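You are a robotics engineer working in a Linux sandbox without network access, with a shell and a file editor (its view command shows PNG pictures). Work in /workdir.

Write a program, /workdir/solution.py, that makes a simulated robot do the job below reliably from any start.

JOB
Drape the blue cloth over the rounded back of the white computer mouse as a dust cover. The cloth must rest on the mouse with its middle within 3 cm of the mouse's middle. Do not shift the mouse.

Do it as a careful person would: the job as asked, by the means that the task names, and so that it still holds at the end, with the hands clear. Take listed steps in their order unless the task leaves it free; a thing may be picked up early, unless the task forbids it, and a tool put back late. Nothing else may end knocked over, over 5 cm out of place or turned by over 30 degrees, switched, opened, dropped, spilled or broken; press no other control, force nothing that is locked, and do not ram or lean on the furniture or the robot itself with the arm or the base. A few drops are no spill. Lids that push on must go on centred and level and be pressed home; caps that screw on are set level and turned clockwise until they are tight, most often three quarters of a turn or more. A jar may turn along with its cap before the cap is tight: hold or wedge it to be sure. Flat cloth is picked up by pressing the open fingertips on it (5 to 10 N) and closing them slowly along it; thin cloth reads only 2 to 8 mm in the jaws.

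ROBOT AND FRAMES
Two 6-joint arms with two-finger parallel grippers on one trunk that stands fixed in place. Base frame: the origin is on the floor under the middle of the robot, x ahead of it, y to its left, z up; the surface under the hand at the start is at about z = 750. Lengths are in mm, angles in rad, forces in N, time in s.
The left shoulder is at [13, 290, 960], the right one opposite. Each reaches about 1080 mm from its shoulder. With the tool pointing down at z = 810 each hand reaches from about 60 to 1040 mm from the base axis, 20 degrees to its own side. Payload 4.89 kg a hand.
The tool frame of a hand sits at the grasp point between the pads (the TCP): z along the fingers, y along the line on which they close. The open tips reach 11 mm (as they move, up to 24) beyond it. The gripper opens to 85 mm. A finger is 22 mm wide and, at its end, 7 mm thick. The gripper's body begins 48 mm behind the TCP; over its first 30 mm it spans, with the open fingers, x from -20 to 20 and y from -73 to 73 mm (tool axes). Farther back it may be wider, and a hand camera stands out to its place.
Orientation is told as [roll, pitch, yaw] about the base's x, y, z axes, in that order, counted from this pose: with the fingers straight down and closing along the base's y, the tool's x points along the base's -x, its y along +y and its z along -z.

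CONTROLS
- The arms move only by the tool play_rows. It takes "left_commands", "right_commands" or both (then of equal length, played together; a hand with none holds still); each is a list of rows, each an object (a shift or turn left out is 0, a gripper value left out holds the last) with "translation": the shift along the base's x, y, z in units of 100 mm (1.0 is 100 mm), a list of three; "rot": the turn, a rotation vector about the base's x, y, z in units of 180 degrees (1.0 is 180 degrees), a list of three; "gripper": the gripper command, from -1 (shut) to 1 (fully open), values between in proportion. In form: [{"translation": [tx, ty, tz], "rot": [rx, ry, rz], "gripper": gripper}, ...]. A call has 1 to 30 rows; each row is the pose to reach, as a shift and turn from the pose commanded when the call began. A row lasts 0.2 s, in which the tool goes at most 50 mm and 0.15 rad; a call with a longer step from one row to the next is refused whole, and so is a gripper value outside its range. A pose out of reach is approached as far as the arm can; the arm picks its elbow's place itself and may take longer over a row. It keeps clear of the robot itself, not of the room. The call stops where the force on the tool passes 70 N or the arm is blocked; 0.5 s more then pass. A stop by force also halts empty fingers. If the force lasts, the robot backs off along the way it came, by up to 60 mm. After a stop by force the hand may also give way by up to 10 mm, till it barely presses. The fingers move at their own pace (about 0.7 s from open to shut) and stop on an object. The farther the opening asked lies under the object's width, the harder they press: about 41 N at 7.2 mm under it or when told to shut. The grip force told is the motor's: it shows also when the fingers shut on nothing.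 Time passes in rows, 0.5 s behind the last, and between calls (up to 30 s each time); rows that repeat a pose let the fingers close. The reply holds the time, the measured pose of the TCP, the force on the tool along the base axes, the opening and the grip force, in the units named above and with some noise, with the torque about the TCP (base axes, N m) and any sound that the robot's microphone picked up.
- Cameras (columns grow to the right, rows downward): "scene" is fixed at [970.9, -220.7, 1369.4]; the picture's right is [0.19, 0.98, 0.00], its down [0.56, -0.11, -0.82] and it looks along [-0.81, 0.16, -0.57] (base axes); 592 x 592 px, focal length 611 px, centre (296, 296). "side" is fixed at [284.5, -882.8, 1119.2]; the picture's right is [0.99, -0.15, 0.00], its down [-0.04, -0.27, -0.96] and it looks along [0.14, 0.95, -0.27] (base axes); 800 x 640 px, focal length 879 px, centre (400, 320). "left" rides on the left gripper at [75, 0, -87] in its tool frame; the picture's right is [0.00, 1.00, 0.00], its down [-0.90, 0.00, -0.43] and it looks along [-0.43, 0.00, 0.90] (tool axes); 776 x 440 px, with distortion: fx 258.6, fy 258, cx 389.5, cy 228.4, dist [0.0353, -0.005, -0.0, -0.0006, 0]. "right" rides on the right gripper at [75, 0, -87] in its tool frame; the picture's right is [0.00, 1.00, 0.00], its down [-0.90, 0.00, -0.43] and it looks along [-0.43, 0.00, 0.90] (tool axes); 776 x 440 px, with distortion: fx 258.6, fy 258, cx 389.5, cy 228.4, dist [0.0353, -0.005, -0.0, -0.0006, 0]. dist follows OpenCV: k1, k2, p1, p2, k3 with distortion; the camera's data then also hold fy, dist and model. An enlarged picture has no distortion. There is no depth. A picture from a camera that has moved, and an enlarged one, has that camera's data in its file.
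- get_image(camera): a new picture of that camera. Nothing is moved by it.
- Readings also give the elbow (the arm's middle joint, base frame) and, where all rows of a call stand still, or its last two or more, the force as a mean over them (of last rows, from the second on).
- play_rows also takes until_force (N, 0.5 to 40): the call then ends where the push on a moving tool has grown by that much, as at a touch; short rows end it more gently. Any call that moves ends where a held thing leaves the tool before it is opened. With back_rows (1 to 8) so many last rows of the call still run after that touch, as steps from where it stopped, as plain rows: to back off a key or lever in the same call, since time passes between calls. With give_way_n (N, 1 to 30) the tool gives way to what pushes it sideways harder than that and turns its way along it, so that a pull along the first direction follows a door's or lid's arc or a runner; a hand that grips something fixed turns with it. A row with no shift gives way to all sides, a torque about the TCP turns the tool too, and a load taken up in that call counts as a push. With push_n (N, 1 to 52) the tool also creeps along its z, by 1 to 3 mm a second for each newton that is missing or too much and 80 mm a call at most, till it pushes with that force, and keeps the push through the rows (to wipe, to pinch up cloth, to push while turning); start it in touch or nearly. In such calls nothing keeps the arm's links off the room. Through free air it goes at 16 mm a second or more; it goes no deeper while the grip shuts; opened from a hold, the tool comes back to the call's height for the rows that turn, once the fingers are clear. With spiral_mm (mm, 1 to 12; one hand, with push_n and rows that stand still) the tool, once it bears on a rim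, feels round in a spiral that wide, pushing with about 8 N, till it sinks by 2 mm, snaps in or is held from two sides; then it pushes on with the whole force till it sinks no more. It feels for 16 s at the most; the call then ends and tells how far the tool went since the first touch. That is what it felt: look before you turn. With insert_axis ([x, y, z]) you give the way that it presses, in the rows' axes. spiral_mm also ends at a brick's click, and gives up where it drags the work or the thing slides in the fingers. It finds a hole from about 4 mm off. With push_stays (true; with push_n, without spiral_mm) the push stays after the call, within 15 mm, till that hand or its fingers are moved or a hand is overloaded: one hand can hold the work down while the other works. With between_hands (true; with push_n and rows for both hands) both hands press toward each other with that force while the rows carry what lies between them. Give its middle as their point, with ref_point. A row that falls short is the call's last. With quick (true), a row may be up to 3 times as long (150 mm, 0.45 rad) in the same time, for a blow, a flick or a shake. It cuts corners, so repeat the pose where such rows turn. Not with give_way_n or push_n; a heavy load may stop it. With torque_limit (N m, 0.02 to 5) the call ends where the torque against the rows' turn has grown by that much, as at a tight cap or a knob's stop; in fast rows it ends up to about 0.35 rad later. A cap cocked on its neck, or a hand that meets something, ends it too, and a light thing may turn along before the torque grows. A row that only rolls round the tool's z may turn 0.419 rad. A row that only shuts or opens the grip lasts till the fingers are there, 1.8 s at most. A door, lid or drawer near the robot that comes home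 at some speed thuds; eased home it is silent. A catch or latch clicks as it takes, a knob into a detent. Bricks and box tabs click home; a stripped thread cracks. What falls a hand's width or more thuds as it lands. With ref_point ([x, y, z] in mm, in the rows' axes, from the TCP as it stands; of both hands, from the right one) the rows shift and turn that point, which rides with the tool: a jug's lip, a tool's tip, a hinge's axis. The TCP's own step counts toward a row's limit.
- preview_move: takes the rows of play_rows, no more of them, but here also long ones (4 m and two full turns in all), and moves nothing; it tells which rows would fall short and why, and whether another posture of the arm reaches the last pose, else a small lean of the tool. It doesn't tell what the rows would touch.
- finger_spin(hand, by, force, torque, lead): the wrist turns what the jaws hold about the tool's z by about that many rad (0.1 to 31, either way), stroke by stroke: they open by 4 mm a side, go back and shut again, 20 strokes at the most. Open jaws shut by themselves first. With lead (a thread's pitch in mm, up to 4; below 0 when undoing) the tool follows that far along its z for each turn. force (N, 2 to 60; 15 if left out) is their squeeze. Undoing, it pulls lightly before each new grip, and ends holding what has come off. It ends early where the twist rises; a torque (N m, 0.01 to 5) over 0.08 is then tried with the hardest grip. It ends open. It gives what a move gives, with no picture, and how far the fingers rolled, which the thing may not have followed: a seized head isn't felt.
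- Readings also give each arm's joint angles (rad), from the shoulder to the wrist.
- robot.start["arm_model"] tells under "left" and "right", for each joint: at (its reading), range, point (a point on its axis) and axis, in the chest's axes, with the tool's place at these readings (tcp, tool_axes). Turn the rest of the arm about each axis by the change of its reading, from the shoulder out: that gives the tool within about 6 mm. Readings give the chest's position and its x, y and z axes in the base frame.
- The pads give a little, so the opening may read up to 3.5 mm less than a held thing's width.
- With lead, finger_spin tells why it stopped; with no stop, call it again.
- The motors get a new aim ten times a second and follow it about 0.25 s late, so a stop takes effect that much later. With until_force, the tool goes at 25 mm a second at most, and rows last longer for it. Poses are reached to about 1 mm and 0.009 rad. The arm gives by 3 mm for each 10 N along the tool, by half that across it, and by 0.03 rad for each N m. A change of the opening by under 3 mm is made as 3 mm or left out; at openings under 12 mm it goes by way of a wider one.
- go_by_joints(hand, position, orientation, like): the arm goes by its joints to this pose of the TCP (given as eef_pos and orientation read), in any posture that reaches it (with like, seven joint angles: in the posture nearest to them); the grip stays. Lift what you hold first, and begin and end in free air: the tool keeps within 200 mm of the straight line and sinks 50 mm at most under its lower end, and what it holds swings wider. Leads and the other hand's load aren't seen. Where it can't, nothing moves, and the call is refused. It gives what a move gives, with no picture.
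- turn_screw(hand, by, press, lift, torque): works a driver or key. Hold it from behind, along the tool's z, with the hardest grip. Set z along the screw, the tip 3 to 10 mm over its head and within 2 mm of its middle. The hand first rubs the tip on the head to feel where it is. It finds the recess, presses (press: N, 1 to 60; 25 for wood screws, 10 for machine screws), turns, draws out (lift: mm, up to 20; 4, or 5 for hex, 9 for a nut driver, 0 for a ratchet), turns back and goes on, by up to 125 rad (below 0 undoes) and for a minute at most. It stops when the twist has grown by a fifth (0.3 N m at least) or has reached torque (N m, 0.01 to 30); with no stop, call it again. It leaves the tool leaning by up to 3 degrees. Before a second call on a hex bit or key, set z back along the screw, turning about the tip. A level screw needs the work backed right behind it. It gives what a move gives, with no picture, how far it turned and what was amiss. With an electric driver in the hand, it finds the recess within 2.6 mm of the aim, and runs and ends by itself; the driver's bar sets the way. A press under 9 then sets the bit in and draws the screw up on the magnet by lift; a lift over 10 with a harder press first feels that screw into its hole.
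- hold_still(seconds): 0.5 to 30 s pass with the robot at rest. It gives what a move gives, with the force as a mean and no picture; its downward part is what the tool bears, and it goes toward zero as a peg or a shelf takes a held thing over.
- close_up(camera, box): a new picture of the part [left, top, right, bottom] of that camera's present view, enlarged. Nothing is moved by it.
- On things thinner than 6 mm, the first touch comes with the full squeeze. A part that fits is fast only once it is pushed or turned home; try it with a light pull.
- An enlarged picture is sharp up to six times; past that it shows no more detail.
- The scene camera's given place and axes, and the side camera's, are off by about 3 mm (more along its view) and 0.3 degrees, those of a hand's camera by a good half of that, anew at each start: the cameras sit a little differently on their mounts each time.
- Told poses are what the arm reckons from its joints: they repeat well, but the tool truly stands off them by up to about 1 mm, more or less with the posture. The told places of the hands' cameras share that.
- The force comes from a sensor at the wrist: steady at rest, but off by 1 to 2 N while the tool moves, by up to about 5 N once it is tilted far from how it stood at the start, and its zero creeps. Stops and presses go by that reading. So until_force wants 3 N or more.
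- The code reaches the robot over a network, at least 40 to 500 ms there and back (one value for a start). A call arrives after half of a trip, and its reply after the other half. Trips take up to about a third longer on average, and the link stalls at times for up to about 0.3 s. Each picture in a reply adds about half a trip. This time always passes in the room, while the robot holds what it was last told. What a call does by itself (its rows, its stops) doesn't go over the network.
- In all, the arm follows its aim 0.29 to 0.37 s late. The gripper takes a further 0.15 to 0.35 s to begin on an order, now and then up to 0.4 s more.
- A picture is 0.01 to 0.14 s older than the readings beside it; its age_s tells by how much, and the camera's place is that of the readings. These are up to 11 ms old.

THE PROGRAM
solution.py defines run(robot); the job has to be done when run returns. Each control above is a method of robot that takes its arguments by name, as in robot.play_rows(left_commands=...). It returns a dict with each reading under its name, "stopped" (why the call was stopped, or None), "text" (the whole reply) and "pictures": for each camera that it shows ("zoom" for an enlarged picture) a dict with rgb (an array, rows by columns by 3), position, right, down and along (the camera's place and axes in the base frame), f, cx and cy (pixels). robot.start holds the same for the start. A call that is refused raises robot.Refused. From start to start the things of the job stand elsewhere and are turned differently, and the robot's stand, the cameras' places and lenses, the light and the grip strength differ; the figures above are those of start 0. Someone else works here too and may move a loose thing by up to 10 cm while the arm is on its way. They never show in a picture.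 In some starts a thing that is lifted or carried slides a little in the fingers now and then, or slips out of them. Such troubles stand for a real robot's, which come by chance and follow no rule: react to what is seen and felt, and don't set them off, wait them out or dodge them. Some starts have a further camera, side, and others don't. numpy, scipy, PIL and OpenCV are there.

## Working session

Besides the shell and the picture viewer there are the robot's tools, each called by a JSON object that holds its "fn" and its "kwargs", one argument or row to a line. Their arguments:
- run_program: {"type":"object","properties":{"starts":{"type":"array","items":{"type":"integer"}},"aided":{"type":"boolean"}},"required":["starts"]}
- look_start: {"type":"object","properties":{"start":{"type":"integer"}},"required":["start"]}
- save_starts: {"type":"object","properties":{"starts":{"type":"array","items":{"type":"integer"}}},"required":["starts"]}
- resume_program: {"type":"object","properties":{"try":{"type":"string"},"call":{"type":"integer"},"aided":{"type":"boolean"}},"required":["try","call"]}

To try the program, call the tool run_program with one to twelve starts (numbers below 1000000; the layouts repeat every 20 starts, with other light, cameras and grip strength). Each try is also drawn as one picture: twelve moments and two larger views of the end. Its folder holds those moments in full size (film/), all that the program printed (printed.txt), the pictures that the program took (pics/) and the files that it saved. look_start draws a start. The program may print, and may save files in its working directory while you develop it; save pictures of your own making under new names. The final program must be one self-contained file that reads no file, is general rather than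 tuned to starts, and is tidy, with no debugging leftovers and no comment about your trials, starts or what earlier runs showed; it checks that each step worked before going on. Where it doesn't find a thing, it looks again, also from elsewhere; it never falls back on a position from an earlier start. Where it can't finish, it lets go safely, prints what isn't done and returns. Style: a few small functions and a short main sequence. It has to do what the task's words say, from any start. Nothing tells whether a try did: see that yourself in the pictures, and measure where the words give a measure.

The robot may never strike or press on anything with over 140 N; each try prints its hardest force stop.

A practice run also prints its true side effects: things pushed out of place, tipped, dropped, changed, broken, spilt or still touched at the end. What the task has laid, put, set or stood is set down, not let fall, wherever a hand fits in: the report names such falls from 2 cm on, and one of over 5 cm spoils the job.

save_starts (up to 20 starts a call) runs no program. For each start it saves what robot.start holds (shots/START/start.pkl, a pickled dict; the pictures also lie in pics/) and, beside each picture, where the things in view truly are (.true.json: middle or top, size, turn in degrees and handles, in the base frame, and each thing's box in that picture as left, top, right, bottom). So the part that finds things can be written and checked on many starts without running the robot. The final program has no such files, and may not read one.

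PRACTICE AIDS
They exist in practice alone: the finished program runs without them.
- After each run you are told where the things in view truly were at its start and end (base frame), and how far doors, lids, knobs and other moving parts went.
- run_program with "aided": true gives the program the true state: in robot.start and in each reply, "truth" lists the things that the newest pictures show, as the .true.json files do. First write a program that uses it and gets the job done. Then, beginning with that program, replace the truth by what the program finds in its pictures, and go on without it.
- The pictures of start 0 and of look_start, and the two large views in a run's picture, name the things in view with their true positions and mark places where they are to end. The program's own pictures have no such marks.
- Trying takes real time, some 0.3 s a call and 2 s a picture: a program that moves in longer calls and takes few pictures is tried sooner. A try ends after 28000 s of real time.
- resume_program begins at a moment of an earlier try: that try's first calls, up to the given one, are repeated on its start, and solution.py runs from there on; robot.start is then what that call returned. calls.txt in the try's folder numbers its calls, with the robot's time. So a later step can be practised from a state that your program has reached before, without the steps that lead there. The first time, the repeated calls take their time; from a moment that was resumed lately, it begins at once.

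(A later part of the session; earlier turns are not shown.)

View /workdir/runs/019_start28178/film.png

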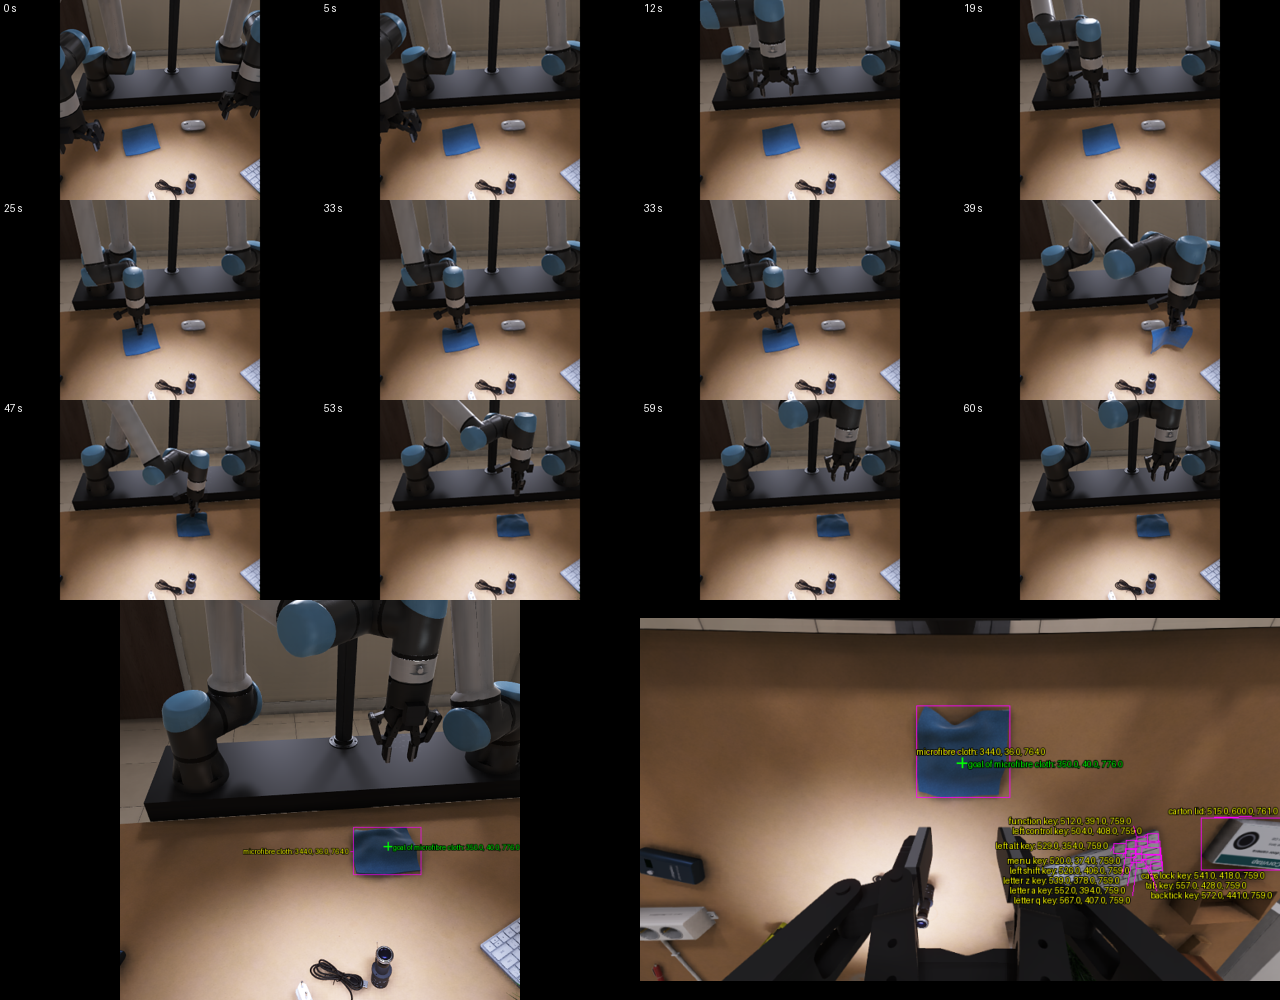

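View /workdir/dev/s_final.png

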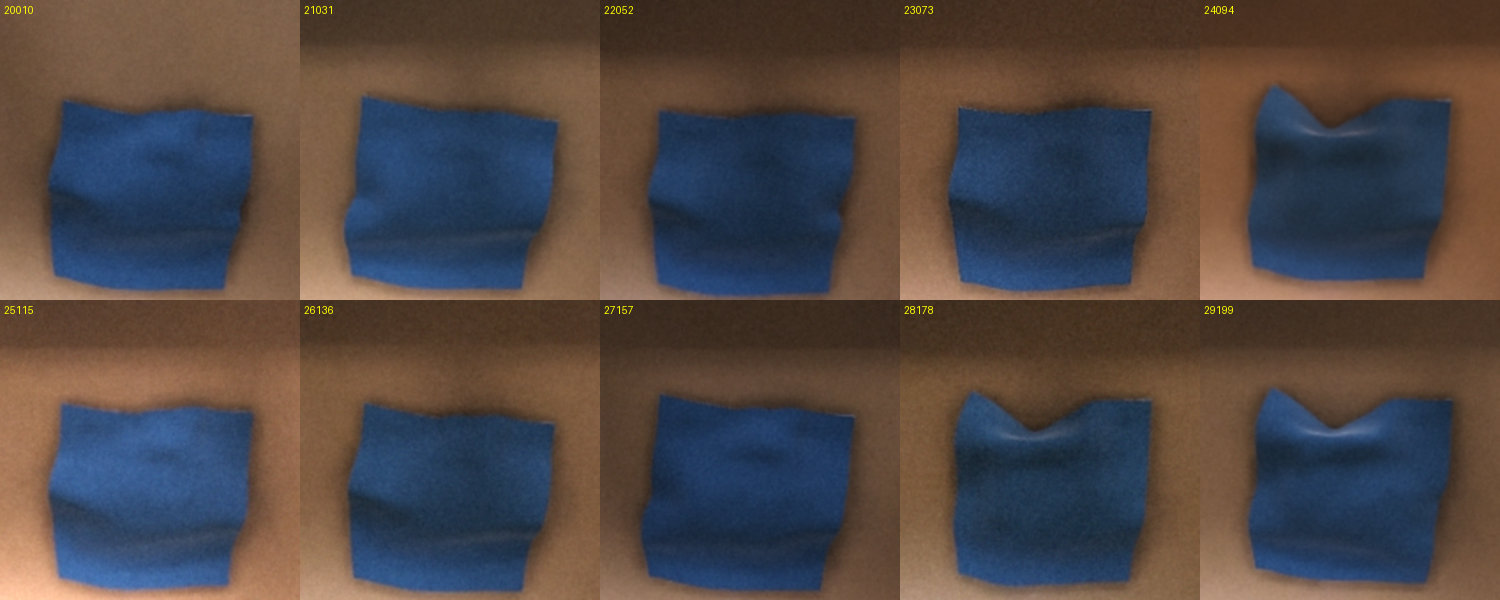

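{"fn": "run_program", "kwargs": {
  "starts": [730000,741021,752042,763063,774084,785105,796126,807147,818168,829189],
  "aided": false
}}

```text
start 730000: the program ran to its end; ended at 66 s after 28 calls; force stops 0; side effects: none; picture: runs/020_start730000/film.png
truly, at the start (base frame, mm): microfibre cloth middle [404.0, -212.0, 753.0], its own corners [[316.0, -150.0, 757.0], [342.0, -295.0, 753.0], [487.0, -272.0, 756.0], [461.0, -127.0, 753.0]], 100% lying open; computer mouse middle [350.0, 40.0, 762.0], turned -90.0 degrees; down arrow key middle [602.0, 191.0, 759.0], slid to -0.0 (shut 0.0, open 2.0); right arrow key middle [614.0, 176.0, 759.0], slid to -0.0 (shut 0.0, open 2.0); fisheye lens middle [651.0, -42.0, 835.0], turned -90.0 degrees; up arrow key middle [610.0, 195.0, 759.0], slid to -0.0 (shut 0.0, open 2.0); left arrow key middle [598.0, 210.0, 759.0], slid to -0.0 (shut 0.0, open 2.0); right control key middle [589.0, 227.0, 759.0], slid to -0.0 (shut 0.0, open 2.0); right shift key middle [626.0, 195.0, 759.0], slid to -0.0 (shut 0.0, open 2.0); focus ring middle [651.0, -42.0, 824.0], turned to 60.0 degrees (shut 0.0, open 120.0); slash key middle [613.0, 223.0, 759.0], slid to -0.0 (shut 0.0, open 2.0); right alt key middle [580.0, 247.0, 759.0], slid to -0.0 (shut 0.0, open 2.0); full-stop key middle [605.0, 240.0, 759.0], slid to -0.0 (shut 0.0, open 2.0); enter key middle [645.0, 199.0, 759.0], slid to -0.0 (shut 0.0, open 2.0); camera antenna middle [638.0, -50.0, 817.0], turned to 1.3 degrees (shut 0.0, open 90.0); quote key middle [634.0, 222.0, 759.0], slid to -0.0 (shut 0.0, open 2.0)
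truly, at the end (base frame, mm): microfibre cloth middle [346.0, 42.0, 764.0], its own corners [[277.0, 117.0, 755.0], [268.0, -11.0, 753.0], [404.0, -39.0, 753.0], [419.0, 107.0, 753.0]], 91% lying open; computer mouse middle [350.0, 40.0, 762.0], turned -90.0 degrees; right mouse button middle [338.0, 10.0, 763.0], turned to -0.0 degrees (shut 0.0, open 2.0); scroll wheel middle [350.0, 4.0, 764.0], turned to 0.0 degrees (shut 0.0, open 360.0); left mouse button middle [362.0, 11.0, 763.0], turned to -0.0 degrees (shut 0.0, open 2.0); left control key middle [504.0, 408.0, 759.0], slid to -0.0 (shut 0.0, open 2.0); function key middle [512.0, 391.0, 759.0], slid to -0.0 (shut 0.0, open 2.0); left shift key middle [526.0, 406.0, 759.0], slid to -0.0 (shut 0.0, open 2.0); caps lock key middle [541.0, 418.0, 759.0], slid to -0.0 (shut 0.0, open 2.0); carton lid middle [515.0, 600.0, 761.0], turned -96.0 degrees; menu key middle [520.0, 374.0, 759.0], slid to -0.0 (shut 0.0, open 2.0); tab key middle [557.0, 428.0, 759.0], slid to -0.0 (shut 0.0, open 2.0); letter z key middle [539.0, 378.0, 759.0], slid to -0.0 (shut 0.0, open 2.0); backtick key middle [572.0, 441.0, 759.0], slid to -0.0 (shut 0.0, open 2.0); letter a key middle [552.0, 394.0, 759.0], slid to -0.0 (shut 0.0, open 2.0); letter q key middle [567.0, 407.0, 759.0], slid to -0.0 (shut 0.0, open 2.0)
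truly, parts that move: down arrow key slides from 0 (shut) to 2 (open) mm: -0 at the start, -0 to -0 on the way, -0 at the end; right arrow key slides from 0 (shut) to 2 (open) mm: -0 at the start, -0 to -0 on the way, -0 at the end; up arrow key slides from 0 (shut) to 2 (open) mm: -0 at the start, -0 to -0 on the way, -0 at the end; left arrow key slides from 0 (shut) to 2 (open) mm: -0 at the start, -0 to -0 on the way, -0 at the end; right control key slides from 0 (shut) to 2 (open) mm: -0 at the start, -0 to -0 on the way, -0 at the end; right shift key slides from 0 (shut) to 2 (open) mm: -0 at the start, -0 to -0 on the way, -0 at the end; focus ring turns from 0 (shut) to 120 (open) degrees: 60 at the start, 60 to 60 on the way, 60 at the end; slash key slides from 0 (shut) to 2 (open) mm: -0 at the start, -0 to -0 on the way, -0 at the end
Done: the cloth lies over the mouse.

start 741021: the program ran to its end; ended at 65 s after 28 calls; force stops 0; side effects: none; picture: runs/020_start741021/film.png
truly, at the start (base frame, mm): microfibre cloth middle [404.0, -212.0, 753.0], its own corners [[316.0, -150.0, 757.0], [342.0, -295.0, 753.0], [487.0, -272.0, 756.0], [461.0, -127.0, 753.0]], 100% lying open; computer mouse middle [350.0, 40.0, 762.0], turned -90.0 degrees; power bank middle [571.0, -556.0, 761.0], turned -20.0 degrees; power bank button middle [576.0, -584.0, 773.0], slid to -0.0 (shut 0.0, open 2.0); right arrow key middle [614.0, 176.0, 759.0], slid to -0.0 (shut 0.0, open 2.0); down arrow key middle [602.0, 191.0, 759.0], slid to -0.0 (shut 0.0, open 2.0); up arrow key middle [610.0, 195.0, 759.0], slid to -0.0 (shut 0.0, open 2.0); fisheye lens middle [651.0, -42.0, 835.0], turned -90.0 degrees; left arrow key middle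 [598.0, 210.0, 759.0], slid to -0.0 (shut 0.0, open 2.0); right shift key middle [626.0, 195.0, 759.0], slid to -0.0 (shut 0.0, open 2.0); caution sign middle [798.0, -394.0, 810.0], turned -136.0 degrees; right control key middle [589.0, 227.0, 759.0], slid to -0.0 (shut 0.0, open 2.0); focus ring middle [651.0, -42.0, 824.0], turned to 60.0 degrees (shut 0.0, open 120.0); slash key middle [613.0, 223.0, 759.0], slid to -0.0 (shut 0.0, open 2.0); enter key middle [645.0, 199.0, 759.0], slid to -0.0 (shut 0.0, open 2.0); camera antenna middle [638.0, -50.0, 817.0], turned to 1.3 degrees (shut 0.0, open 90.0)
truly, at the end (base frame, mm): microfibre cloth middle [352.0, 35.0, 762.0], its own corners [[287.0, 115.0, 754.0], [273.0, -25.0, 753.0], [411.0, -45.0, 756.0], [425.0, 101.0, 753.0]], 98% lying open; computer mouse middle [350.0, 40.0, 762.0], turned -90.0 degrees; right mouse button middle [338.0, 10.0, 763.0], turned to -0.0 degrees (shut 0.0, open 2.0); left mouse button middle [362.0, 11.0, 763.0], turned to -0.0 degrees (shut 0.0, open 2.0); left control key middle [504.0, 408.0, 759.0], slid to -0.0 (shut 0.0, open 2.0); function key middle [512.0, 391.0, 759.0], slid to -0.0 (shut 0.0, open 2.0); left shift key middle [526.0, 406.0, 759.0], slid to -0.0 (shut 0.0, open 2.0); caps lock key middle [541.0, 418.0, 759.0], slid to -0.0 (shut 0.0, open 2.0); carton lid middle [515.0, 600.0, 761.0], turned -96.0 degrees; menu key middle [520.0, 374.0, 759.0], slid to -0.0 (shut 0.0, open 2.0); tab key middle [557.0, 428.0, 759.0], slid to -0.0 (shut 0.0, open 2.0); letter z key middle [539.0, 378.0, 759.0], slid to -0.0 (shut 0.0, open 2.0); backtick key middle [572.0, 441.0, 759.0], slid to -0.0 (shut 0.0, open 2.0); letter a key middle [552.0, 394.0, 759.0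], slid to -0.0 (shut 0.0, open 2.0); letter q key middle [567.0, 407.0, 759.0], slid to -0.0 (shut 0.0, open 2.0); left alt key middle [529.0, 354.0, 759.0], slid to -0.0 (shut 0.0, open 2.0)
truly, parts that move: power bank button slides from 0 (shut) to 2 (open) mm: -0 at the start, -0 to -0 on the way, -0 at the end; right arrow key slides from 0 (shut) to 2 (open) mm: -0 at the start, -0 to -0 on the way, -0 at the end; down arrow key slides from 0 (shut) to 2 (open) mm: -0 at the start, -0 to -0 on the way, -0 at the end; up arrow key slides from 0 (shut) to 2 (open) mm: -0 at the start, -0 to -0 on the way, -0 at the end; left arrow key slides from 0 (shut) to 2 (open) mm: -0 at the start, -0 to -0 on the way, -0 at the end; right shift key slides from 0 (shut) to 2 (open) mm: -0 at the start, -0 to -0 on the way, -0 at the end; right control key slides from 0 (shut) to 2 (open) mm: -0 at the start, -0 to -0 on the way, -0 at the end; focus ring turns from 0 (shut) to 120 (open) degrees: 60 at the start, 60 to 60 on the way, 60 at the end
Done: the cloth lies over the mouse.

start 752042: the program ran to its end; ended at 66 s after 28 calls; force stops 0; side effects: none; picture: runs/020_start752042/film.png
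truly, at the start (base frame, mm): microfibre cloth middle [404.0, -212.0, 753.0], its own corners [[316.0, -150.0, 757.0], [342.0, -295.0, 753.0], [487.0, -272.0, 756.0], [461.0, -127.0, 753.0]], 100% lying open; computer mouse middle [350.0, 40.0, 762.0], turned -90.0 degrees; fisheye lens middle [651.0, -42.0, 835.0], turned -90.0 degrees; focus ring middle [651.0, -42.0, 824.0], turned to 60.0 degrees (shut 0.0, open 120.0); camera antenna middle [638.0, -50.0, 817.0], turned to 1.3 degrees (shut 0.0, open 90.0); door camera middle [651.0, -42.0, 792.0], turned -152.0 degrees; power bank middle [571.0, -556.0, 761.0], turned -20.0 degrees; power bank button middle [576.0, -584.0, 773.0], slid to -0.0 (shut 0.0, open 2.0); right arrow key middle [614.0, 176.0, 759.0], slid to -0.0 (shut 0.0, open 2.0); plastic grass middle [785.0, 255.0, 830.0], turned -73.0 degrees; right shift key middle [626.0, 195.0, 759.0], slid to -0.0 (shut 0.0, open 2.0); rear cover middle [651.0, -42.0, 768.0], turned -152.0 degrees; down arrow key middle [602.0, 191.0, 759.0], slid to -0.0 (shut 0.0, open 2.0); enter key middle [645.0, 199.0, 759.0], slid to -0.0 (shut 0.0, open 2.0); up arrow key middle [610.0, 195.0, 759.0], slid to -0.0 (shut 0.0, open 2.0); backslash key middle [665.0, 200.0, 759.0], slid to -0.0 (shut 0.0, open 2.0)
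truly, at the end (base frame, mm): microfibre cloth middle [355.0, 39.0, 762.0], its own corners [[286.0, 115.0, 754.0], [283.0, -27.0, 753.0], [420.0, -36.0, 755.0], [423.0, 110.0, 753.0]], 96% lying open; computer mouse middle [350.0, 40.0, 762.0], turned -90.0 degrees; right mouse button middle [338.0, 10.0, 763.0], turned to -0.0 degrees (shut 0.0, open 2.0); left mouse button middle [362.0, 11.0, 763.0], turned to -0.0 degrees (shut 0.0, open 2.0); left control key middle [504.0, 408.0, 759.0], slid to -0.0 (shut 0.0, open 2.0); function key middle [512.0, 391.0, 759.0], slid to -0.0 (shut 0.0, open 2.0); left shift key middle [526.0, 406.0, 759.0], slid to -0.0 (shut 0.0, open 2.0); caps lock key middle [541.0, 418.0, 759.0], slid to -0.0 (shut 0.0, open 2.0); carton lid middle [515.0, 600.0, 761.0], turned -96.0 degrees; menu key middle [520.0, 374.0, 759.0], slid to -0.0 (shut 0.0, open 2.0); tab key middle [557.0, 428.0, 759.0], slid to -0.0 (shut 0.0, open 2.0); letter z key middle [539.0, 378.0, 759.0], slid to -0.0 (shut 0.0, open 2.0); backtick key middle [572.0, 441.0, 759.0], slid to -0.0 (shut 0.0, open 2.0); letter a key middle [552.0, 394.0, 759.0], slid to -0.0 (shut 0.0, open 2.0); letter q key middle [567.0, 407.0, 759.0], slid to -0.0 (shut 0.0, open 2.0); left alt key middle [529.0, 354.0, 759.0], slid to -0.0 (shut 0.0, open 2.0)
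truly, parts that move: focus ring turns from 0 (shut) to 120 (open) degrees: 60 at the start, 60 to 60 on the way, 60 at the end; camera antenna turns from 0 (shut) to 90 (open) degrees: 1.3 at the start, 1.3 to 1.3 on the way, 1.3 at the end; power bank button slides from 0 (shut) to 2 (open) mm: -0 at the start, -0 to -0 on the way, -0 at the end; right arrow key slides from 0 (shut) to 2 (open) mm: -0 at the start, -0 to -0 on the way, -0 at the end; right shift key slides from 0 (shut) to 2 (open) mm: -0 at the start, -0 to -0 on the way, -0 at the end; down arrow key slides from 0 (shut) to 2 (open) mm: -0 at the start, -0 to -0 on the way, -0 at the end; enter key slides from 0 (shut) to 2 (open) mm: -0 at the start, -0 to -0 on the way, -0 at the end; up arrow key slides from 0 (shut) to 2 (open) mm: -0 at the start, -0 to -0 on the way, -0 at the end
Done: the cloth lies over the mouse.

start 763063: the program ran to its end; ended at 56 s after 28 calls; force stops 0; side effects: none; picture: runs/020_start763063/film.png
truly, at the start (base frame, mm): microfibre cloth middle [404.0, -212.0, 753.0], its own corners [[316.0, -150.0, 757.0], [342.0, -295.0, 753.0], [487.0, -272.0, 756.0], [461.0, -127.0, 753.0]], 100% lying open; computer mouse middle [350.0, 40.0, 762.0], turned -90.0 degrees; fisheye lens middle [651.0, -42.0, 835.0], turned -90.0 degrees; focus ring middle [651.0, -42.0, 824.0], turned to 60.0 degrees (shut 0.0, open 120.0); camera antenna middle [638.0, -50.0, 817.0], turned to 1.3 degrees (shut 0.0, open 90.0); door camera middle [651.0, -42.0, 792.0], turned -152.0 degrees; rear cover middle [651.0, -42.0, 768.0], turned -152.0 degrees; right arrow key middle [614.0, 176.0, 759.0], slid to -0.0 (shut 0.0, open 2.0); right shift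 key middle [626.0, 195.0, 759.0], slid to -0.0 (shut 0.0, open 2.0); down arrow key middle [602.0, 191.0, 759.0], slid to -0.0 (shut 0.0, open 2.0); enter key middle [645.0, 199.0, 759.0], slid to -0.0 (shut 0.0, open 2.0); up arrow key middle [610.0, 195.0, 759.0], slid to -0.0 (shut 0.0, open 2.0); backslash key middle [665.0, 200.0, 759.0], slid to -0.0 (shut 0.0, open 2.0); left arrow key middle [598.0, 210.0, 759.0], slid to -0.0 (shut 0.0, open 2.0); backspace key middle [681.0, 213.0, 759.0], slid to -0.0 (shut 0.0, open 2.0); close-bracket key middle [657.0, 217.0, 759.0], slid to -0.0 (shut 0.0, open 2.0)
truly, at the end (base frame, mm): microfibre cloth middle [351.0, 40.0, 762.0], its own corners [[287.0, 121.0, 755.0], [274.0, -21.0, 753.0], [410.0, -41.0, 756.0], [425.0, 105.0, 753.0]], 98% lying open; computer mouse middle [350.0, 40.0, 762.0], turned -90.0 degrees; scroll wheel middle [350.0, 4.0, 764.0], turned to 0.0 degrees (shut 0.0, open 360.0); right mouse button middle [338.0, 10.0, 763.0], turned to -0.0 degrees (shut 0.0, open 2.0); left mouse button middle [362.0, 11.0, 763.0], turned to -0.0 degrees (shut 0.0, open 2.0); left control key middle [504.0, 408.0, 759.0], slid to -0.0 (shut 0.0, open 2.0); function key middle [512.0, 391.0, 759.0], slid to -0.0 (shut 0.0, open 2.0); left shift key middle [526.0, 406.0, 759.0], slid to -0.0 (shut 0.0, open 2.0); caps lock key middle [541.0, 418.0, 759.0], slid to -0.0 (shut 0.0, open 2.0); carton lid middle [515.0, 600.0, 761.0], turned -96.0 degrees; menu key middle [520.0, 374.0, 759.0], slid to -0.0 (shut 0.0, open 2.0); tab key middle [557.0, 428.0, 759.0], slid to -0.0 (shut 0.0, open 2.0); letter z key middle [539.0, 378.0, 759.0], slid to -0.0 (shut 0.0, open 2.0); backtick key middle [572.0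, 441.0, 759.0], slid to -0.0 (shut 0.0, open 2.0); letter a key middle [552.0, 394.0, 759.0], slid to -0.0 (shut 0.0, open 2.0); letter q key middle [567.0, 407.0, 759.0], slid to -0.0 (shut 0.0, open 2.0)
truly, parts that move: focus ring turns from 0 (shut) to 120 (open) degrees: 60 at the start, 60 to 60 on the way, 60 at the end; camera antenna turns from 0 (shut) to 90 (open) degrees: 1.3 at the start, 1.3 to 1.3 on the way, 1.3 at the end; right arrow key slides from 0 (shut) to 2 (open) mm: -0 at the start, -0 to -0 on the way, -0 at the end; right shift key slides from 0 (shut) to 2 (open) mm: -0 at the start, -0 to -0 on the way, -0 at the end; down arrow key slides from 0 (shut) to 2 (open) mm: -0 at the start, -0 to -0 on the way, -0 at the end; enter key slides from 0 (shut) to 2 (open) mm: -0 at the start, -0 to -0 on the way, -0 at the end; up arrow key slides from 0 (shut) to 2 (open) mm: -0 at the start, -0 to -0 on the way, -0 at the end; backslash key slides from 0 (shut) to 2 (open) mm: -0 at the start, -0 to -0 on the way, -0 at the end
Done: the cloth lies over the mouse.

start 774084: the program ran to its end; ended at 60 s after 28 calls; force stops 0; side effects: none; picture: runs/020_start774084/film.png
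truly, at the start (base frame, mm): microfibre cloth middle [404.0, -212.0, 753.0], its own corners [[316.0, -150.0, 757.0], [342.0, -295.0, 753.0], [487.0, -272.0, 756.0], [461.0, -127.0, 753.0]], 100% lying open; computer mouse middle [350.0, 40.0, 762.0], turned -90.0 degrees; fisheye lens middle [651.0, -42.0, 835.0], turned -90.0 degrees; focus ring middle [651.0, -42.0, 824.0], turned to 60.0 degrees (shut 0.0, open 120.0); camera antenna middle [638.0, -50.0, 817.0], turned to 1.3 degrees (shut 0.0, open 90.0); right arrow key middle [614.0, 176.0, 759.0], slid to -0.0 (shut 0.0, open 2.0); down arrow key middle [602.0, 191.0, 759.0], slid to -0.0 (shut 0.0, open 2.0); door camera middle [651.0, -42.0, 792.0], turned -152.0 degrees; up arrow key middle [610.0, 195.0, 759.0], slid to -0.0 (shut 0.0, open 2.0); right shift key middle [626.0, 195.0, 759.0], slid to -0.0 (shut 0.0, open 2.0); left arrow key middle [598.0, 210.0, 759.0], slid to -0.0 (shut 0.0, open 2.0); enter key middle [645.0, 199.0, 759.0], slid to -0.0 (shut 0.0, open 2.0); right control key middle [589.0, 227.0, 759.0], slid to -0.0 (shut 0.0, open 2.0); slash key middle [613.0, 223.0, 759.0], slid to -0.0 (shut 0.0, open 2.0); power bank middle [571.0, -556.0, 761.0], turned -20.0 degrees; rear cover middle [651.0, -42.0, 768.0], turned -152.0 degrees
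truly, at the end (base frame, mm): microfibre cloth middle [345.0, 40.0, 764.0], its own corners [[274.0, 112.0, 755.0], [271.0, -15.0, 753.0], [407.0, -38.0, 755.0], [418.0, 107.0, 753.0]], 90% lying open; computer mouse middle [350.0, 40.0, 762.0], turned -90.0 degrees; right mouse button middle [338.0, 10.0, 763.0], turned to -0.0 degrees (shut 0.0, open 2.0); left mouse button middle [362.0, 11.0, 763.0], turned to -0.0 degrees (shut 0.0, open 2.0); left control key middle [504.0, 408.0, 759.0], slid to -0.0 (shut 0.0, open 2.0); function key middle [512.0, 391.0, 759.0], slid to -0.0 (shut 0.0, open 2.0); left shift key middle [526.0, 406.0, 759.0], slid to -0.0 (shut 0.0, open 2.0); caps lock key middle [541.0, 418.0, 759.0], slid to -0.0 (shut 0.0, open 2.0); carton lid middle [515.0, 600.0, 761.0], turned -96.0 degrees; menu key middle [520.0, 374.0, 759.0], slid to -0.0 (shut 0.0, open 2.0); tab key middle [557.0, 428.0, 759.0], slid to -0.0 (shut 0.0, open 2.0); letter z key middle [539.0, 378.0, 759.0], slid to -0.0 (shut 0.0, open 2.0); backtick key middle [572.0, 441.0, 759.0], slid to -0.0 (shut 0.0, open 2.0); letter a key middle [552.0, 394.0, 759.0], slid to -0.0 (shut 0.0, open 2.0); letter q key middle [567.0, 407.0, 759.0], slid to -0.0 (shut 0.0, open 2.0); left alt key middle [529.0, 354.0, 759.0], slid to -0.0 (shut 0.0, open 2.0)
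truly, parts that move: focus ring turns from 0 (shut) to 120 (open) degrees: 60 at the start, 60 to 60 on the way, 60 at the end; camera antenna turns from 0 (shut) to 90 (open) degrees: 1.3 at the start, 1.3 to 1.3 on the way, 1.3 at the end; right arrow key slides from 0 (shut) to 2 (open) mm: -0 at the start, -0 to -0 on the way, -0 at the end; down arrow key slides from 0 (shut) to 2 (open) mm: -0 at the start, -0 to -0 on the way, -0 at the end; up arrow key slides from 0 (shut) to 2 (open) mm: -0 at the start, -0 to -0 on the way, -0 at the end; right shift key slides from 0 (shut) to 2 (open) mm: -0 at the start, -0 to -0 on the way, -0 at the end; left arrow key slides from 0 (shut) to 2 (open) mm: -0 at the start, -0 to -0 on the way, -0 at the end; enter key slides from 0 (shut) to 2 (open) mm: -0 at the start, -0 to -0 on the way, -0 at the end
Done: the cloth lies over the mouse.

start 785105: the program ran to its end; ended at 58 s after 28 calls; force stops 0; side effects: none; picture: runs/020_start785105/film.png
truly, at the start (base frame, mm): microfibre cloth middle [404.0, -212.0, 753.0], its own corners [[316.0, -150.0, 757.0], [342.0, -295.0, 753.0], [487.0, -272.0, 756.0], [461.0, -127.0, 753.0]], 100% lying open; computer mouse middle [350.0, 40.0, 762.0], turned -90.0 degrees; down arrow key middle [602.0, 191.0, 759.0], slid to -0.0 (shut 0.0, open 2.0); right arrow key middle [614.0, 176.0, 759.0], slid to -0.0 (shut 0.0, open 2.0); up arrow key middle [610.0, 195.0, 759.0], slid to -0.0 (shut 0.0, open 2.0); left arrow key middle [598.0, 210.0, 759.0], slid to -0.0 (shut 0.0, open 2.0); right control key middle [589.0, 227.0, 759.0], slid to -0.0 (shut 0.0, open 2.0); right shift key middle [626.0, 195.0, 759.0], slid to -0.0 (shut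 0.0, open 2.0); slash key middle [613.0, 223.0, 759.0], slid to -0.0 (shut 0.0, open 2.0); right alt key middle [580.0, 247.0, 759.0], slid to -0.0 (shut 0.0, open 2.0); full-stop key middle [605.0, 240.0, 759.0], slid to -0.0 (shut 0.0, open 2.0); enter key middle [645.0, 199.0, 759.0], slid to -0.0 (shut 0.0, open 2.0); quote key middle [634.0, 222.0, 759.0], slid to -0.0 (shut 0.0, open 2.0); comma key middle [596.0, 257.0, 759.0], slid to -0.0 (shut 0.0, open 2.0); semicolon key middle [626.0, 239.0, 759.0], slid to -0.0 (shut 0.0, open 2.0); letter l key middle [618.0, 257.0, 759.0], slid to -0.0 (shut 0.0, open 2.0)
truly, at the end (base frame, mm): microfibre cloth middle [352.0, 41.0, 764.0], its own corners [[282.0, 110.0, 753.0], [274.0, -9.0, 753.0], [409.0, -38.0, 755.0], [423.0, 108.0, 753.0]], 88% lying open; computer mouse middle [350.0, 40.0, 762.0], turned -90.0 degrees; scroll wheel middle [350.0, 4.0, 764.0], turned to 0.0 degrees (shut 0.0, open 360.0); right mouse button middle [338.0, 10.0, 763.0], turned to -0.0 degrees (shut 0.0, open 2.0); left mouse button middle [362.0, 11.0, 763.0], turned to -0.0 degrees (shut 0.0, open 2.0); left control key middle [504.0, 408.0, 759.0], slid to -0.0 (shut 0.0, open 2.0); function key middle [512.0, 391.0, 759.0], slid to -0.0 (shut 0.0, open 2.0); left shift key middle [526.0, 406.0, 759.0], slid to -0.0 (shut 0.0, open 2.0); caps lock key middle [541.0, 418.0, 759.0], slid to -0.0 (shut 0.0, open 2.0); carton lid middle [515.0, 600.0, 761.0], turned -96.0 degrees; menu key middle [520.0, 374.0, 759.0], slid to -0.0 (shut 0.0, open 2.0); tab key middle [557.0, 428.0, 759.0], slid to -0.0 (shut 0.0, open 2.0); letter z key middle [539.0, 378.0, 759.0], slid to -0.0 (shut 0.0, open 2.0); backtick key middle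 [572.0, 441.0, 759.0], slid to -0.0 (shut 0.0, open 2.0); letter a key middle [552.0, 394.0, 759.0], slid to -0.0 (shut 0.0, open 2.0); letter q key middle [567.0, 407.0, 759.0], slid to -0.0 (shut 0.0, open 2.0)
truly, parts that move: down arrow key slides from 0 (shut) to 2 (open) mm: -0 at the start, -0 to -0 on the way, -0 at the end; right arrow key slides from 0 (shut) to 2 (open) mm: -0 at the start, -0 to -0 on the way, -0 at the end; up arrow key slides from 0 (shut) to 2 (open) mm: -0 at the start, -0 to -0 on the way, -0 at the end; left arrow key slides from 0 (shut) to 2 (open) mm: -0 at the start, -0 to -0 on the way, -0 at the end; right control key slides from 0 (shut) to 2 (open) mm: -0 at the start, -0 to -0 on the way, -0 at the end; right shift key slides from 0 (shut) to 2 (open) mm: -0 at the start, -0 to -0 on the way, -0 at the end; slash key slides from 0 (shut) to 2 (open) mm: -0 at the start, -0 to -0 on the way, -0 at the end; right alt key slides from 0 (shut) to 2 (open) mm: -0 at the start, -0 to -0 on the way, -0 at the end
Done: the cloth lies over the mouse.

start 796126: the program ran to its end; ended at 56 s after 28 calls; force stops 0; side effects: none; picture: runs/020_start796126/film.png
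truly, at the start (base frame, mm): microfibre cloth middle [404.0, -212.0, 753.0], its own corners [[316.0, -150.0, 757.0], [342.0, -295.0, 753.0], [487.0, -272.0, 756.0], [461.0, -127.0, 753.0]], 100% lying open; computer mouse middle [350.0, 40.0, 762.0], turned -90.0 degrees; plastic grass middle [785.0, 255.0, 830.0], turned -73.0 degrees; backslash key middle [666.0, 200.0, 759.0], slid to -0.0 (shut 0.0, open 2.0); enter key middle [645.0, 198.0, 759.0], slid to -0.0 (shut 0.0, open 2.0); backspace key middle [681.0, 213.0, 759.0], slid to -0.0 (shut 0.0, open 2.0); right shift key middle [626.0, 195.0, 759.0], slid to -0.0 (shut 0.0, open 2.0); close-bracket key middle [657.0, 217.0, 759.0], slid to -0.0 (shut 0.0, open 2.0); right arrow key middle [614.0, 176.0, 759.0], slid to -0.0 (shut 0.0, open 2.0); delete key middle [700.0, 216.0, 759.0], slid to -0.0 (shut 0.0, open 2.0); up arrow key middle [610.0, 195.0, 759.0], slid to -0.0 (shut 0.0, open 2.0); quote key middle [634.0, 222.0, 759.0], slid to -0.0 (shut 0.0, open 2.0); equals key middle [670.0, 234.0, 759.0], slid to -0.0 (shut 0.0, open 2.0); down arrow key middle [602.0, 191.0, 759.0], slid to -0.0 (shut 0.0, open 2.0); function twelve key middle [692.0, 234.0, 759.0], slid to -0.0 (shut 0.0, open 2.0); open-bracket key middle [649.0, 235.0, 759.0], slid to -0.0 (shut 0.0, open 2.0)
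truly, at the end (base frame, mm): microfibre cloth middle [353.0, 35.0, 762.0], its own corners [[290.0, 116.0, 754.0], [275.0, -25.0, 753.0], [413.0, -45.0, 755.0], [425.0, 101.0, 753.0]], 98% lying open; computer mouse middle [350.0, 40.0, 762.0], turned -90.0 degrees; right mouse button middle [338.0, 10.0, 763.0], turned to -0.0 degrees (shut 0.0, open 2.0); scroll wheel middle [350.0, 4.0, 764.0], turned to 0.0 degrees (shut 0.0, open 360.0); left mouse button middle [362.0, 10.0, 763.0], turned to -0.0 degrees (shut 0.0, open 2.0); left control key middle [504.0, 408.0, 759.0], slid to -0.0 (shut 0.0, open 2.0); function key middle [512.0, 391.0, 759.0], slid to -0.0 (shut 0.0, open 2.0); left shift key middle [526.0, 405.0, 759.0], slid to -0.0 (shut 0.0, open 2.0); caps lock key middle [541.0, 418.0, 759.0], slid to -0.0 (shut 0.0, open 2.0); carton lid middle [515.0, 600.0, 761.0], turned -96.0 degrees; menu key middle [520.0, 374.0, 759.0], slid to -0.0 (shut 0.0, open 2.0); tab key middle [557.0, 428.0, 759.0], slid to -0.0 (shut 0.0, open 2.0); letter z key middle [539.0, 377.0, 759.0], slid to -0.0 (shut 0.0, open 2.0); backtick key middle [572.0, 441.0, 759.0], slid to -0.0 (shut 0.0, open 2.0); letter a key middle [552.0, 394.0, 759.0], slid to -0.0 (shut 0.0, open 2.0); letter q key middle [568.0, 407.0, 759.0], slid to -0.0 (shut 0.0, open 2.0)
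truly, parts that move: backslash key slides from 0 (shut) to 2 (open) mm: -0 at the start, -0 to -0 on the way, -0 at the end; enter key slides from 0 (shut) to 2 (open) mm: -0 at the start, -0 to -0 on the way, -0 at the end; backspace key slides from 0 (shut) to 2 (open) mm: -0 at the start, -0 to -0 on the way, -0 at the end; right shift key slides from 0 (shut) to 2 (open) mm: -0 at the start, -0 to -0 on the way, -0 at the end; close-bracket key slides from 0 (shut) to 2 (open) mm: -0 at the start, -0 to -0 on the way, -0 at the end; right arrow key slides from 0 (shut) to 2 (open) mm: -0 at the start, -0 to -0 on the way, -0 at the end; delete key slides from 0 (shut) to 2 (open) mm: -0 at the start, -0 to -0 on the way, -0 at the end; up arrow key slides from 0 (shut) to 2 (open) mm: -0 at the start, -0 to -0 on the way, -0 at the end
Done: the cloth lies over the mouse.

start 807147: the program ran to its end; ended at 59 s after 30 calls; force stops 0; side effects: none; picture: runs/020_start807147/film.png
truly, at the start (base frame, mm): microfibre cloth middle [404.0, -112.0, 753.0], its own corners [[316.0, -50.0, 757.0], [342.0, -195.0, 753.0], [487.0, -172.0, 756.0], [461.0, -27.0, 753.0]], 100% lying open; computer mouse middle [350.0, 140.0, 762.0], turned -90.0 degrees; plastic grass middle [785.0, 355.0, 830.0], turned -73.0 degrees; semicolon key middle [626.0, 339.0, 759.0], slid to -0.0 (shut 0.0, open 2.0); slash key middle [613.0, 323.0, 759.0], slid to -0.0 (shut 0.0, open 2.0); full-stop key middle [605.0, 340.0, 759.0], slid to -0.0 (shut 0.0, open 2.0); quote key middle [634.0, 322.0, 759.0], slid to -0.0 (shut 0.0, open 2.0); letter l key middle [618.0, 357.0, 759.0], slid to -0.0 (shut 0.0, open 2.0); letter p key middle [641.0,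 352.0, 759.0], slid to -0.0 (shut 0.0, open 2.0); open-bracket key middle [649.0, 335.0, 759.0], slid to -0.0 (shut 0.0, open 2.0); comma key middle [597.0, 357.0, 759.0], slid to -0.0 (shut 0.0, open 2.0); right control key middle [590.0, 327.0, 759.0], slid to -0.0 (shut 0.0, open 2.0); letter o key middle [633.0, 369.0, 759.0], slid to -0.0 (shut 0.0, open 2.0); left arrow key middle [598.0, 310.0, 759.0], slid to -0.0 (shut 0.0, open 2.0); letter k key middle [610.0, 374.0, 759.0], slid to -0.0 (shut 0.0, open 2.0); close-bracket key middle [657.0, 317.0, 759.0], slid to -0.0 (shut 0.0, open 2.0)
truly, at the end (base frame, mm): microfibre cloth middle [356.0, 135.0, 761.0], its own corners [[295.0, 218.0, 754.0], [278.0, 75.0, 753.0], [415.0, 54.0, 754.0], [429.0, 201.0, 753.0]], 96% lying open; computer mouse middle [350.0, 140.0, 762.0], turned -90.0 degrees; scroll wheel middle [350.0, 104.0, 764.0], turned to 0.0 degrees (shut 0.0, open 360.0); right mouse button middle [338.0, 110.0, 763.0], turned to -0.0 degrees (shut 0.0, open 2.0); left mouse button middle [362.0, 110.0, 763.0], turned to -0.0 degrees (shut 0.0, open 2.0); left control key middle [504.0, 508.0, 759.0], slid to -0.0 (shut 0.0, open 2.0); function key middle [512.0, 491.0, 759.0], slid to -0.0 (shut 0.0, open 2.0); menu key middle [520.0, 474.0, 759.0], slid to -0.0 (shut 0.0, open 2.0); left shift key middle [526.0, 505.0, 759.0], slid to -0.0 (shut 0.0, open 2.0); left alt key middle [529.0, 454.0, 759.0], slid to -0.0 (shut 0.0, open 2.0); letter z key middle [539.0, 477.0, 759.0], slid to -0.0 (shut 0.0, open 2.0); caps lock key middle [541.0, 518.0, 759.0], slid to -0.0 (shut 0.0, open 2.0); letter x key middle [548.0, 460.0, 759.0], slid to -0.0 (shut 0.0, open 2.0); letter a key middle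 [552.0, 494.0, 759.0], slid to -0.0 (shut 0.0, open 2.0); letter s key middle [561.0, 477.0, 759.0], slid to -0.0 (shut 0.0, open 2.0); letter c key middle [556.0, 443.0, 759.0], slid to -0.0 (shut 0.0, open 2.0)
truly, parts that move: semicolon key slides from 0 (shut) to 2 (open) mm: -0 at the start, -0 to -0 on the way, -0 at the end; slash key slides from 0 (shut) to 2 (open) mm: -0 at the start, -0 to -0 on the way, -0 at the end; full-stop key slides from 0 (shut) to 2 (open) mm: -0 at the start, -0 to -0 on the way, -0 at the end; quote key slides from 0 (shut) to 2 (open) mm: -0 at the start, -0 to -0 on the way, -0 at the end; letter l key slides from 0 (shut) to 2 (open) mm: -0 at the start, -0 to -0 on the way, -0 at the end; letter p key slides from 0 (shut) to 2 (open) mm: -0 at the start, -0 to -0 on the way, -0 at the end; open-bracket key slides from 0 (shut) to 2 (open) mm: -0 at the start, -0 to -0 on the way, -0 at the end; comma key slides from 0 (shut) to 2 (open) mm: -0 at the start, -0 to -0 on the way, -0 at the end
Done: the cloth lies over the mouse.

start 818168: the program ran to its end; ended at 59 s after 30 calls; force stops 0; side effects: none; picture: runs/020_start818168/film.png
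truly, at the start (base frame, mm): microfibre cloth middle [404.0, -112.0, 753.0], its own corners [[316.0, -50.0, 757.0], [342.0, -195.0, 753.0], [487.0, -172.0, 756.0], [461.0, -27.0, 753.0]], 100% lying open; computer mouse middle [350.0, 140.0, 762.0], turned -90.0 degrees; plastic grass middle [785.0, 355.0, 830.0], turned -73.0 degrees; equals key middle [670.0, 334.0, 759.0], slid to -0.0 (shut 0.0, open 2.0); function twelve key middle [692.0, 334.0, 759.0], slid to -0.0 (shut 0.0, open 2.0); function eleven key middle [684.0, 351.0, 759.0], slid to -0.0 (shut 0.0, open 2.0); backspace key middle [681.0, 313.0, 759.0], slid to -0.0 (shut 0.0, open 2.0); minus key middle [662.0, 351.0, 759.0], slid to -0.0 (shut 0.0, open 2.0); close-bracket key middle [657.0, 317.0, 759.0], slid to -0.0 (shut 0.0, open 2.0); open-bracket key middle [649.0, 335.0, 759.0], slid to -0.0 (shut 0.0, open 2.0); delete key middle [700.0, 316.0, 759.0], slid to -0.0 (shut 0.0, open 2.0); function ten key middle [675.0, 368.0, 759.0], slid to -0.0 (shut 0.0, open 2.0); backslash key middle [666.0, 300.0, 759.0], slid to -0.0 (shut 0.0, open 2.0); letter p key middle [641.0, 352.0, 759.0], slid to -0.0 (shut 0.0, open 2.0); zero key middle [654.0, 369.0, 759.0], slid to -0.0 (shut 0.0, open 2.0); quote key middle [634.0, 322.0, 759.0], slid to -0.0 (shut 0.0, open 2.0)
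truly, at the end (base frame, mm): microfibre cloth middle [347.0, 141.0, 762.0], its own corners [[273.0, 215.0, 755.0], [278.0, 71.0, 753.0], [414.0, 69.0, 755.0], [414.0, 214.0, 753.0]], 96% lying open; computer mouse middle [350.0, 140.0, 762.0], turned -90.0 degrees; right mouse button middle [338.0, 110.0, 763.0], turned to -0.0 degrees (shut 0.0, open 2.0); scroll wheel middle [350.0, 104.0, 764.0], turned to 0.0 degrees (shut 0.0, open 360.0); left mouse button middle [362.0, 110.0, 763.0], turned to -0.0 degrees (shut 0.0, open 2.0); left control key middle [504.0, 508.0, 759.0], slid to -0.0 (shut 0.0, open 2.0); function key middle [512.0, 491.0, 759.0], slid to -0.0 (shut 0.0, open 2.0); menu key middle [520.0, 474.0, 759.0], slid to -0.0 (shut 0.0, open 2.0); left shift key middle [526.0, 505.0, 759.0], slid to -0.0 (shut 0.0, open 2.0); left alt key middle [529.0, 454.0, 759.0], slid to -0.0 (shut 0.0, open 2.0); letter z key middle [539.0, 477.0, 759.0], slid to -0.0 (shut 0.0, open 2.0); caps lock key middle [541.0, 518.0, 759.0], slid to -0.0 (shut 0.0, open 2.0); letter x key middle [548.0, 460.0, 759.0], slid to -0.0 (shut 0.0, open 2.0); letter a key middle [552.0, 494.0, 759.0], slid to -0.0 (shut 0.0, open 2.0); letter c key middle [556.0, 443.0, 759.0], slid to -0.0 (shut 0.0, open 2.0); letter s key middle [561.0, 477.0, 759.0], slid to -0.0 (shut 0.0, open 2.0)
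truly, parts that move: equals key slides from 0 (shut) to 2 (open) mm: -0 at the start, -0 to -0 on the way, -0 at the end; function twelve key slides from 0 (shut) to 2 (open) mm: -0 at the start, -0 to -0 on the way, -0 at the end; function eleven key slides from 0 (shut) to 2 (open) mm: -0 at the start, -0 to -0 on the way, -0 at the end; backspace key slides from 0 (shut) to 2 (open) mm: -0 at the start, -0 to -0 on the way, -0 at the end; minus key slides from 0 (shut) to 2 (open) mm: -0 at the start, -0 to -0 on the way, -0 at the end; close-bracket key slides from 0 (shut) to 2 (open) mm: -0 at the start, -0 to -0 on the way, -0 at the end; open-bracket key slides from 0 (shut) to 2 (open) mm: -0 at the start, -0 to -0 on the way, -0 at the end; delete key slides from 0 (shut) to 2 (open) mm: -0 at the start, -0 to -0 on the way, -0 at the end
Done: the cloth lies over the mouse.

start 829189: the program ran to its end; ended at 66 s after 28 calls; force stops 0; side effects: none; picture: runs/020_start829189/film.png
truly, at the start (base frame, mm): microfibre cloth middle [404.0, -212.0, 753.0], its own corners [[316.0, -150.0, 757.0], [342.0, -295.0, 753.0], [487.0, -272.0, 756.0], [461.0, -127.0, 753.0]], 100% lying open; computer mouse middle [350.0, 40.0, 762.0], turned -90.0 degrees; fisheye lens middle [651.0, -42.0, 835.0], turned -90.0 degrees; focus ring middle [651.0, -42.0, 824.0], turned to 60.0 degrees (shut 0.0, open 120.0); camera antenna middle [638.0, -50.0, 817.0], turned to 1.3 degrees (shut 0.0, open 90.0); door camera middle [651.0, -42.0, 792.0], turned -152.0 degrees; right arrow key middle [614.0, 176.0, 759.0], slid to -0.0 (shut 0.0, open 2.0); down arrow key middle [602.0, 191.0, 759.0], slid to -0.0 (shut 0.0, open 2.0); right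 shift key middle [626.0, 195.0, 759.0], slid to -0.0 (shut 0.0, open 2.0); up arrow key middle [610.0, 195.0, 759.0], slid to -0.0 (shut 0.0, open 2.0); enter key middle [645.0, 199.0, 759.0], slid to -0.0 (shut 0.0, open 2.0); backslash key middle [665.0, 200.0, 759.0], slid to -0.0 (shut 0.0, open 2.0); rear cover middle [651.0, -42.0, 768.0], turned -152.0 degrees; left arrow key middle [598.0, 210.0, 759.0], slid to -0.0 (shut 0.0, open 2.0); close-bracket key middle [657.0, 217.0, 759.0], slid to -0.0 (shut 0.0, open 2.0); quote key middle [634.0, 222.0, 759.0], slid to -0.0 (shut 0.0, open 2.0)
truly, at the end (base frame, mm): microfibre cloth middle [352.0, 37.0, 761.0], its own corners [[289.0, 119.0, 755.0], [273.0, -25.0, 753.0], [410.0, -44.0, 755.0], [424.0, 102.0, 753.0]], 98% lying open; computer mouse middle [350.0, 40.0, 762.0], turned -90.0 degrees; right mouse button middle [338.0, 10.0, 763.0], turned to -0.0 degrees (shut 0.0, open 2.0); scroll wheel middle [350.0, 4.0, 764.0], turned to 0.0 degrees (shut 0.0, open 360.0); left mouse button middle [362.0, 11.0, 763.0], turned to -0.0 degrees (shut 0.0, open 2.0); left control key middle [504.0, 408.0, 759.0], slid to -0.0 (shut 0.0, open 2.0); function key middle [512.0, 391.0, 759.0], slid to -0.0 (shut 0.0, open 2.0); left shift key middle [526.0, 406.0, 759.0], slid to -0.0 (shut 0.0, open 2.0); caps lock key middle [541.0, 418.0, 759.0], slid to -0.0 (shut 0.0, open 2.0); carton lid middle [515.0, 600.0, 761.0], turned -96.0 degrees; menu key middle [520.0, 374.0, 759.0], slid to -0.0 (shut 0.0, open 2.0); tab key middle [557.0, 428.0, 759.0], slid to -0.0 (shut 0.0, open 2.0); letter z key middle [539.0, 378.0, 759.0], slid to -0.0 (shut 0.0, open 2.0); backtick key middle [572.0, 441.0, 759.0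], slid to -0.0 (shut 0.0, open 2.0); letter a key middle [552.0, 394.0, 759.0], slid to -0.0 (shut 0.0, open 2.0); letter q key middle [567.0, 407.0, 759.0], slid to -0.0 (shut 0.0, open 2.0)
truly, parts that move: focus ring turns from 0 (shut) to 120 (open) degrees: 60 at the start, 60 to 60 on the way, 60 at the end; camera antenna turns from 0 (shut) to 90 (open) degrees: 1.3 at the start, 1.3 to 1.3 on the way, 1.3 at the end; right arrow key slides from 0 (shut) to 2 (open) mm: -0 at the start, -0 to -0 on the way, -0 at the end; down arrow key slides from 0 (shut) to 2 (open) mm: -0 at the start, -0 to -0 on the way, -0 at the end; right shift key slides from 0 (shut) to 2 (open) mm: -0 at the start, -0 to -0 on the way, -0 at the end; up arrow key slides from 0 (shut) to 2 (open) mm: -0 at the start, -0 to -0 on the way, -0 at the end; enter key slides from 0 (shut) to 2 (open) mm: -0 at the start, -0 to -0 on the way, -0 at the end; backslash key slides from 0 (shut) to 2 (open) mm: -0 at the start, -0 to -0 on the way, -0 at the end
Done: the cloth lies over the mouse.
```

```bash
cd /workdir; python - <<'E'
import glob, numpy as np
from PIL import Image, ImageDraw
dirs=sorted(glob.glob('runs/020_start*'))
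W=Image.new('RGB',(5*300,2*300))
for i,d in enumerate(dirs):
    p=sorted(glob.glob(d+'/pics/*_right.png'))[-1]
    im=Image.open(p).convert('RGB').crop((305,65,475,235)).resize((300,300),Image.LANCZOS)
    ImageDraw.Draw(im).text((4,4),d[-6:],fill=(255,255,0))
    W.paste(im,((i%5)*300,(i//5)*300))
W.save('dev/s_final2.png')
c=[(346,42,350,40),(352,35,350,40),(355,39,350,40),(351,40,350,40),(345,40,350,40),(352,41,350,40),(353,35,350,40),(356,135,350,140),(347,141,350,140),(352,37,350,40)]
print([round(float(np.hypot(a-x,b-y)),1) for a,b,x,y in c])
E
cmp solution.py dev/main.py && echo same; grep -nE "open\(|truth|import " solution.py | grep -v lies_open
```

```text
[4.5, 5.4, 5.1, 1.0, 5.0, 2.2, 5.8, 7.8, 3.2, 3.6]
same
7:from collections import namedtuple
8:from contextlib import suppress
9:from itertools import product
11:import cv2
12:import numpy as np
13:from scipy.spatial.transform import Rotation
```

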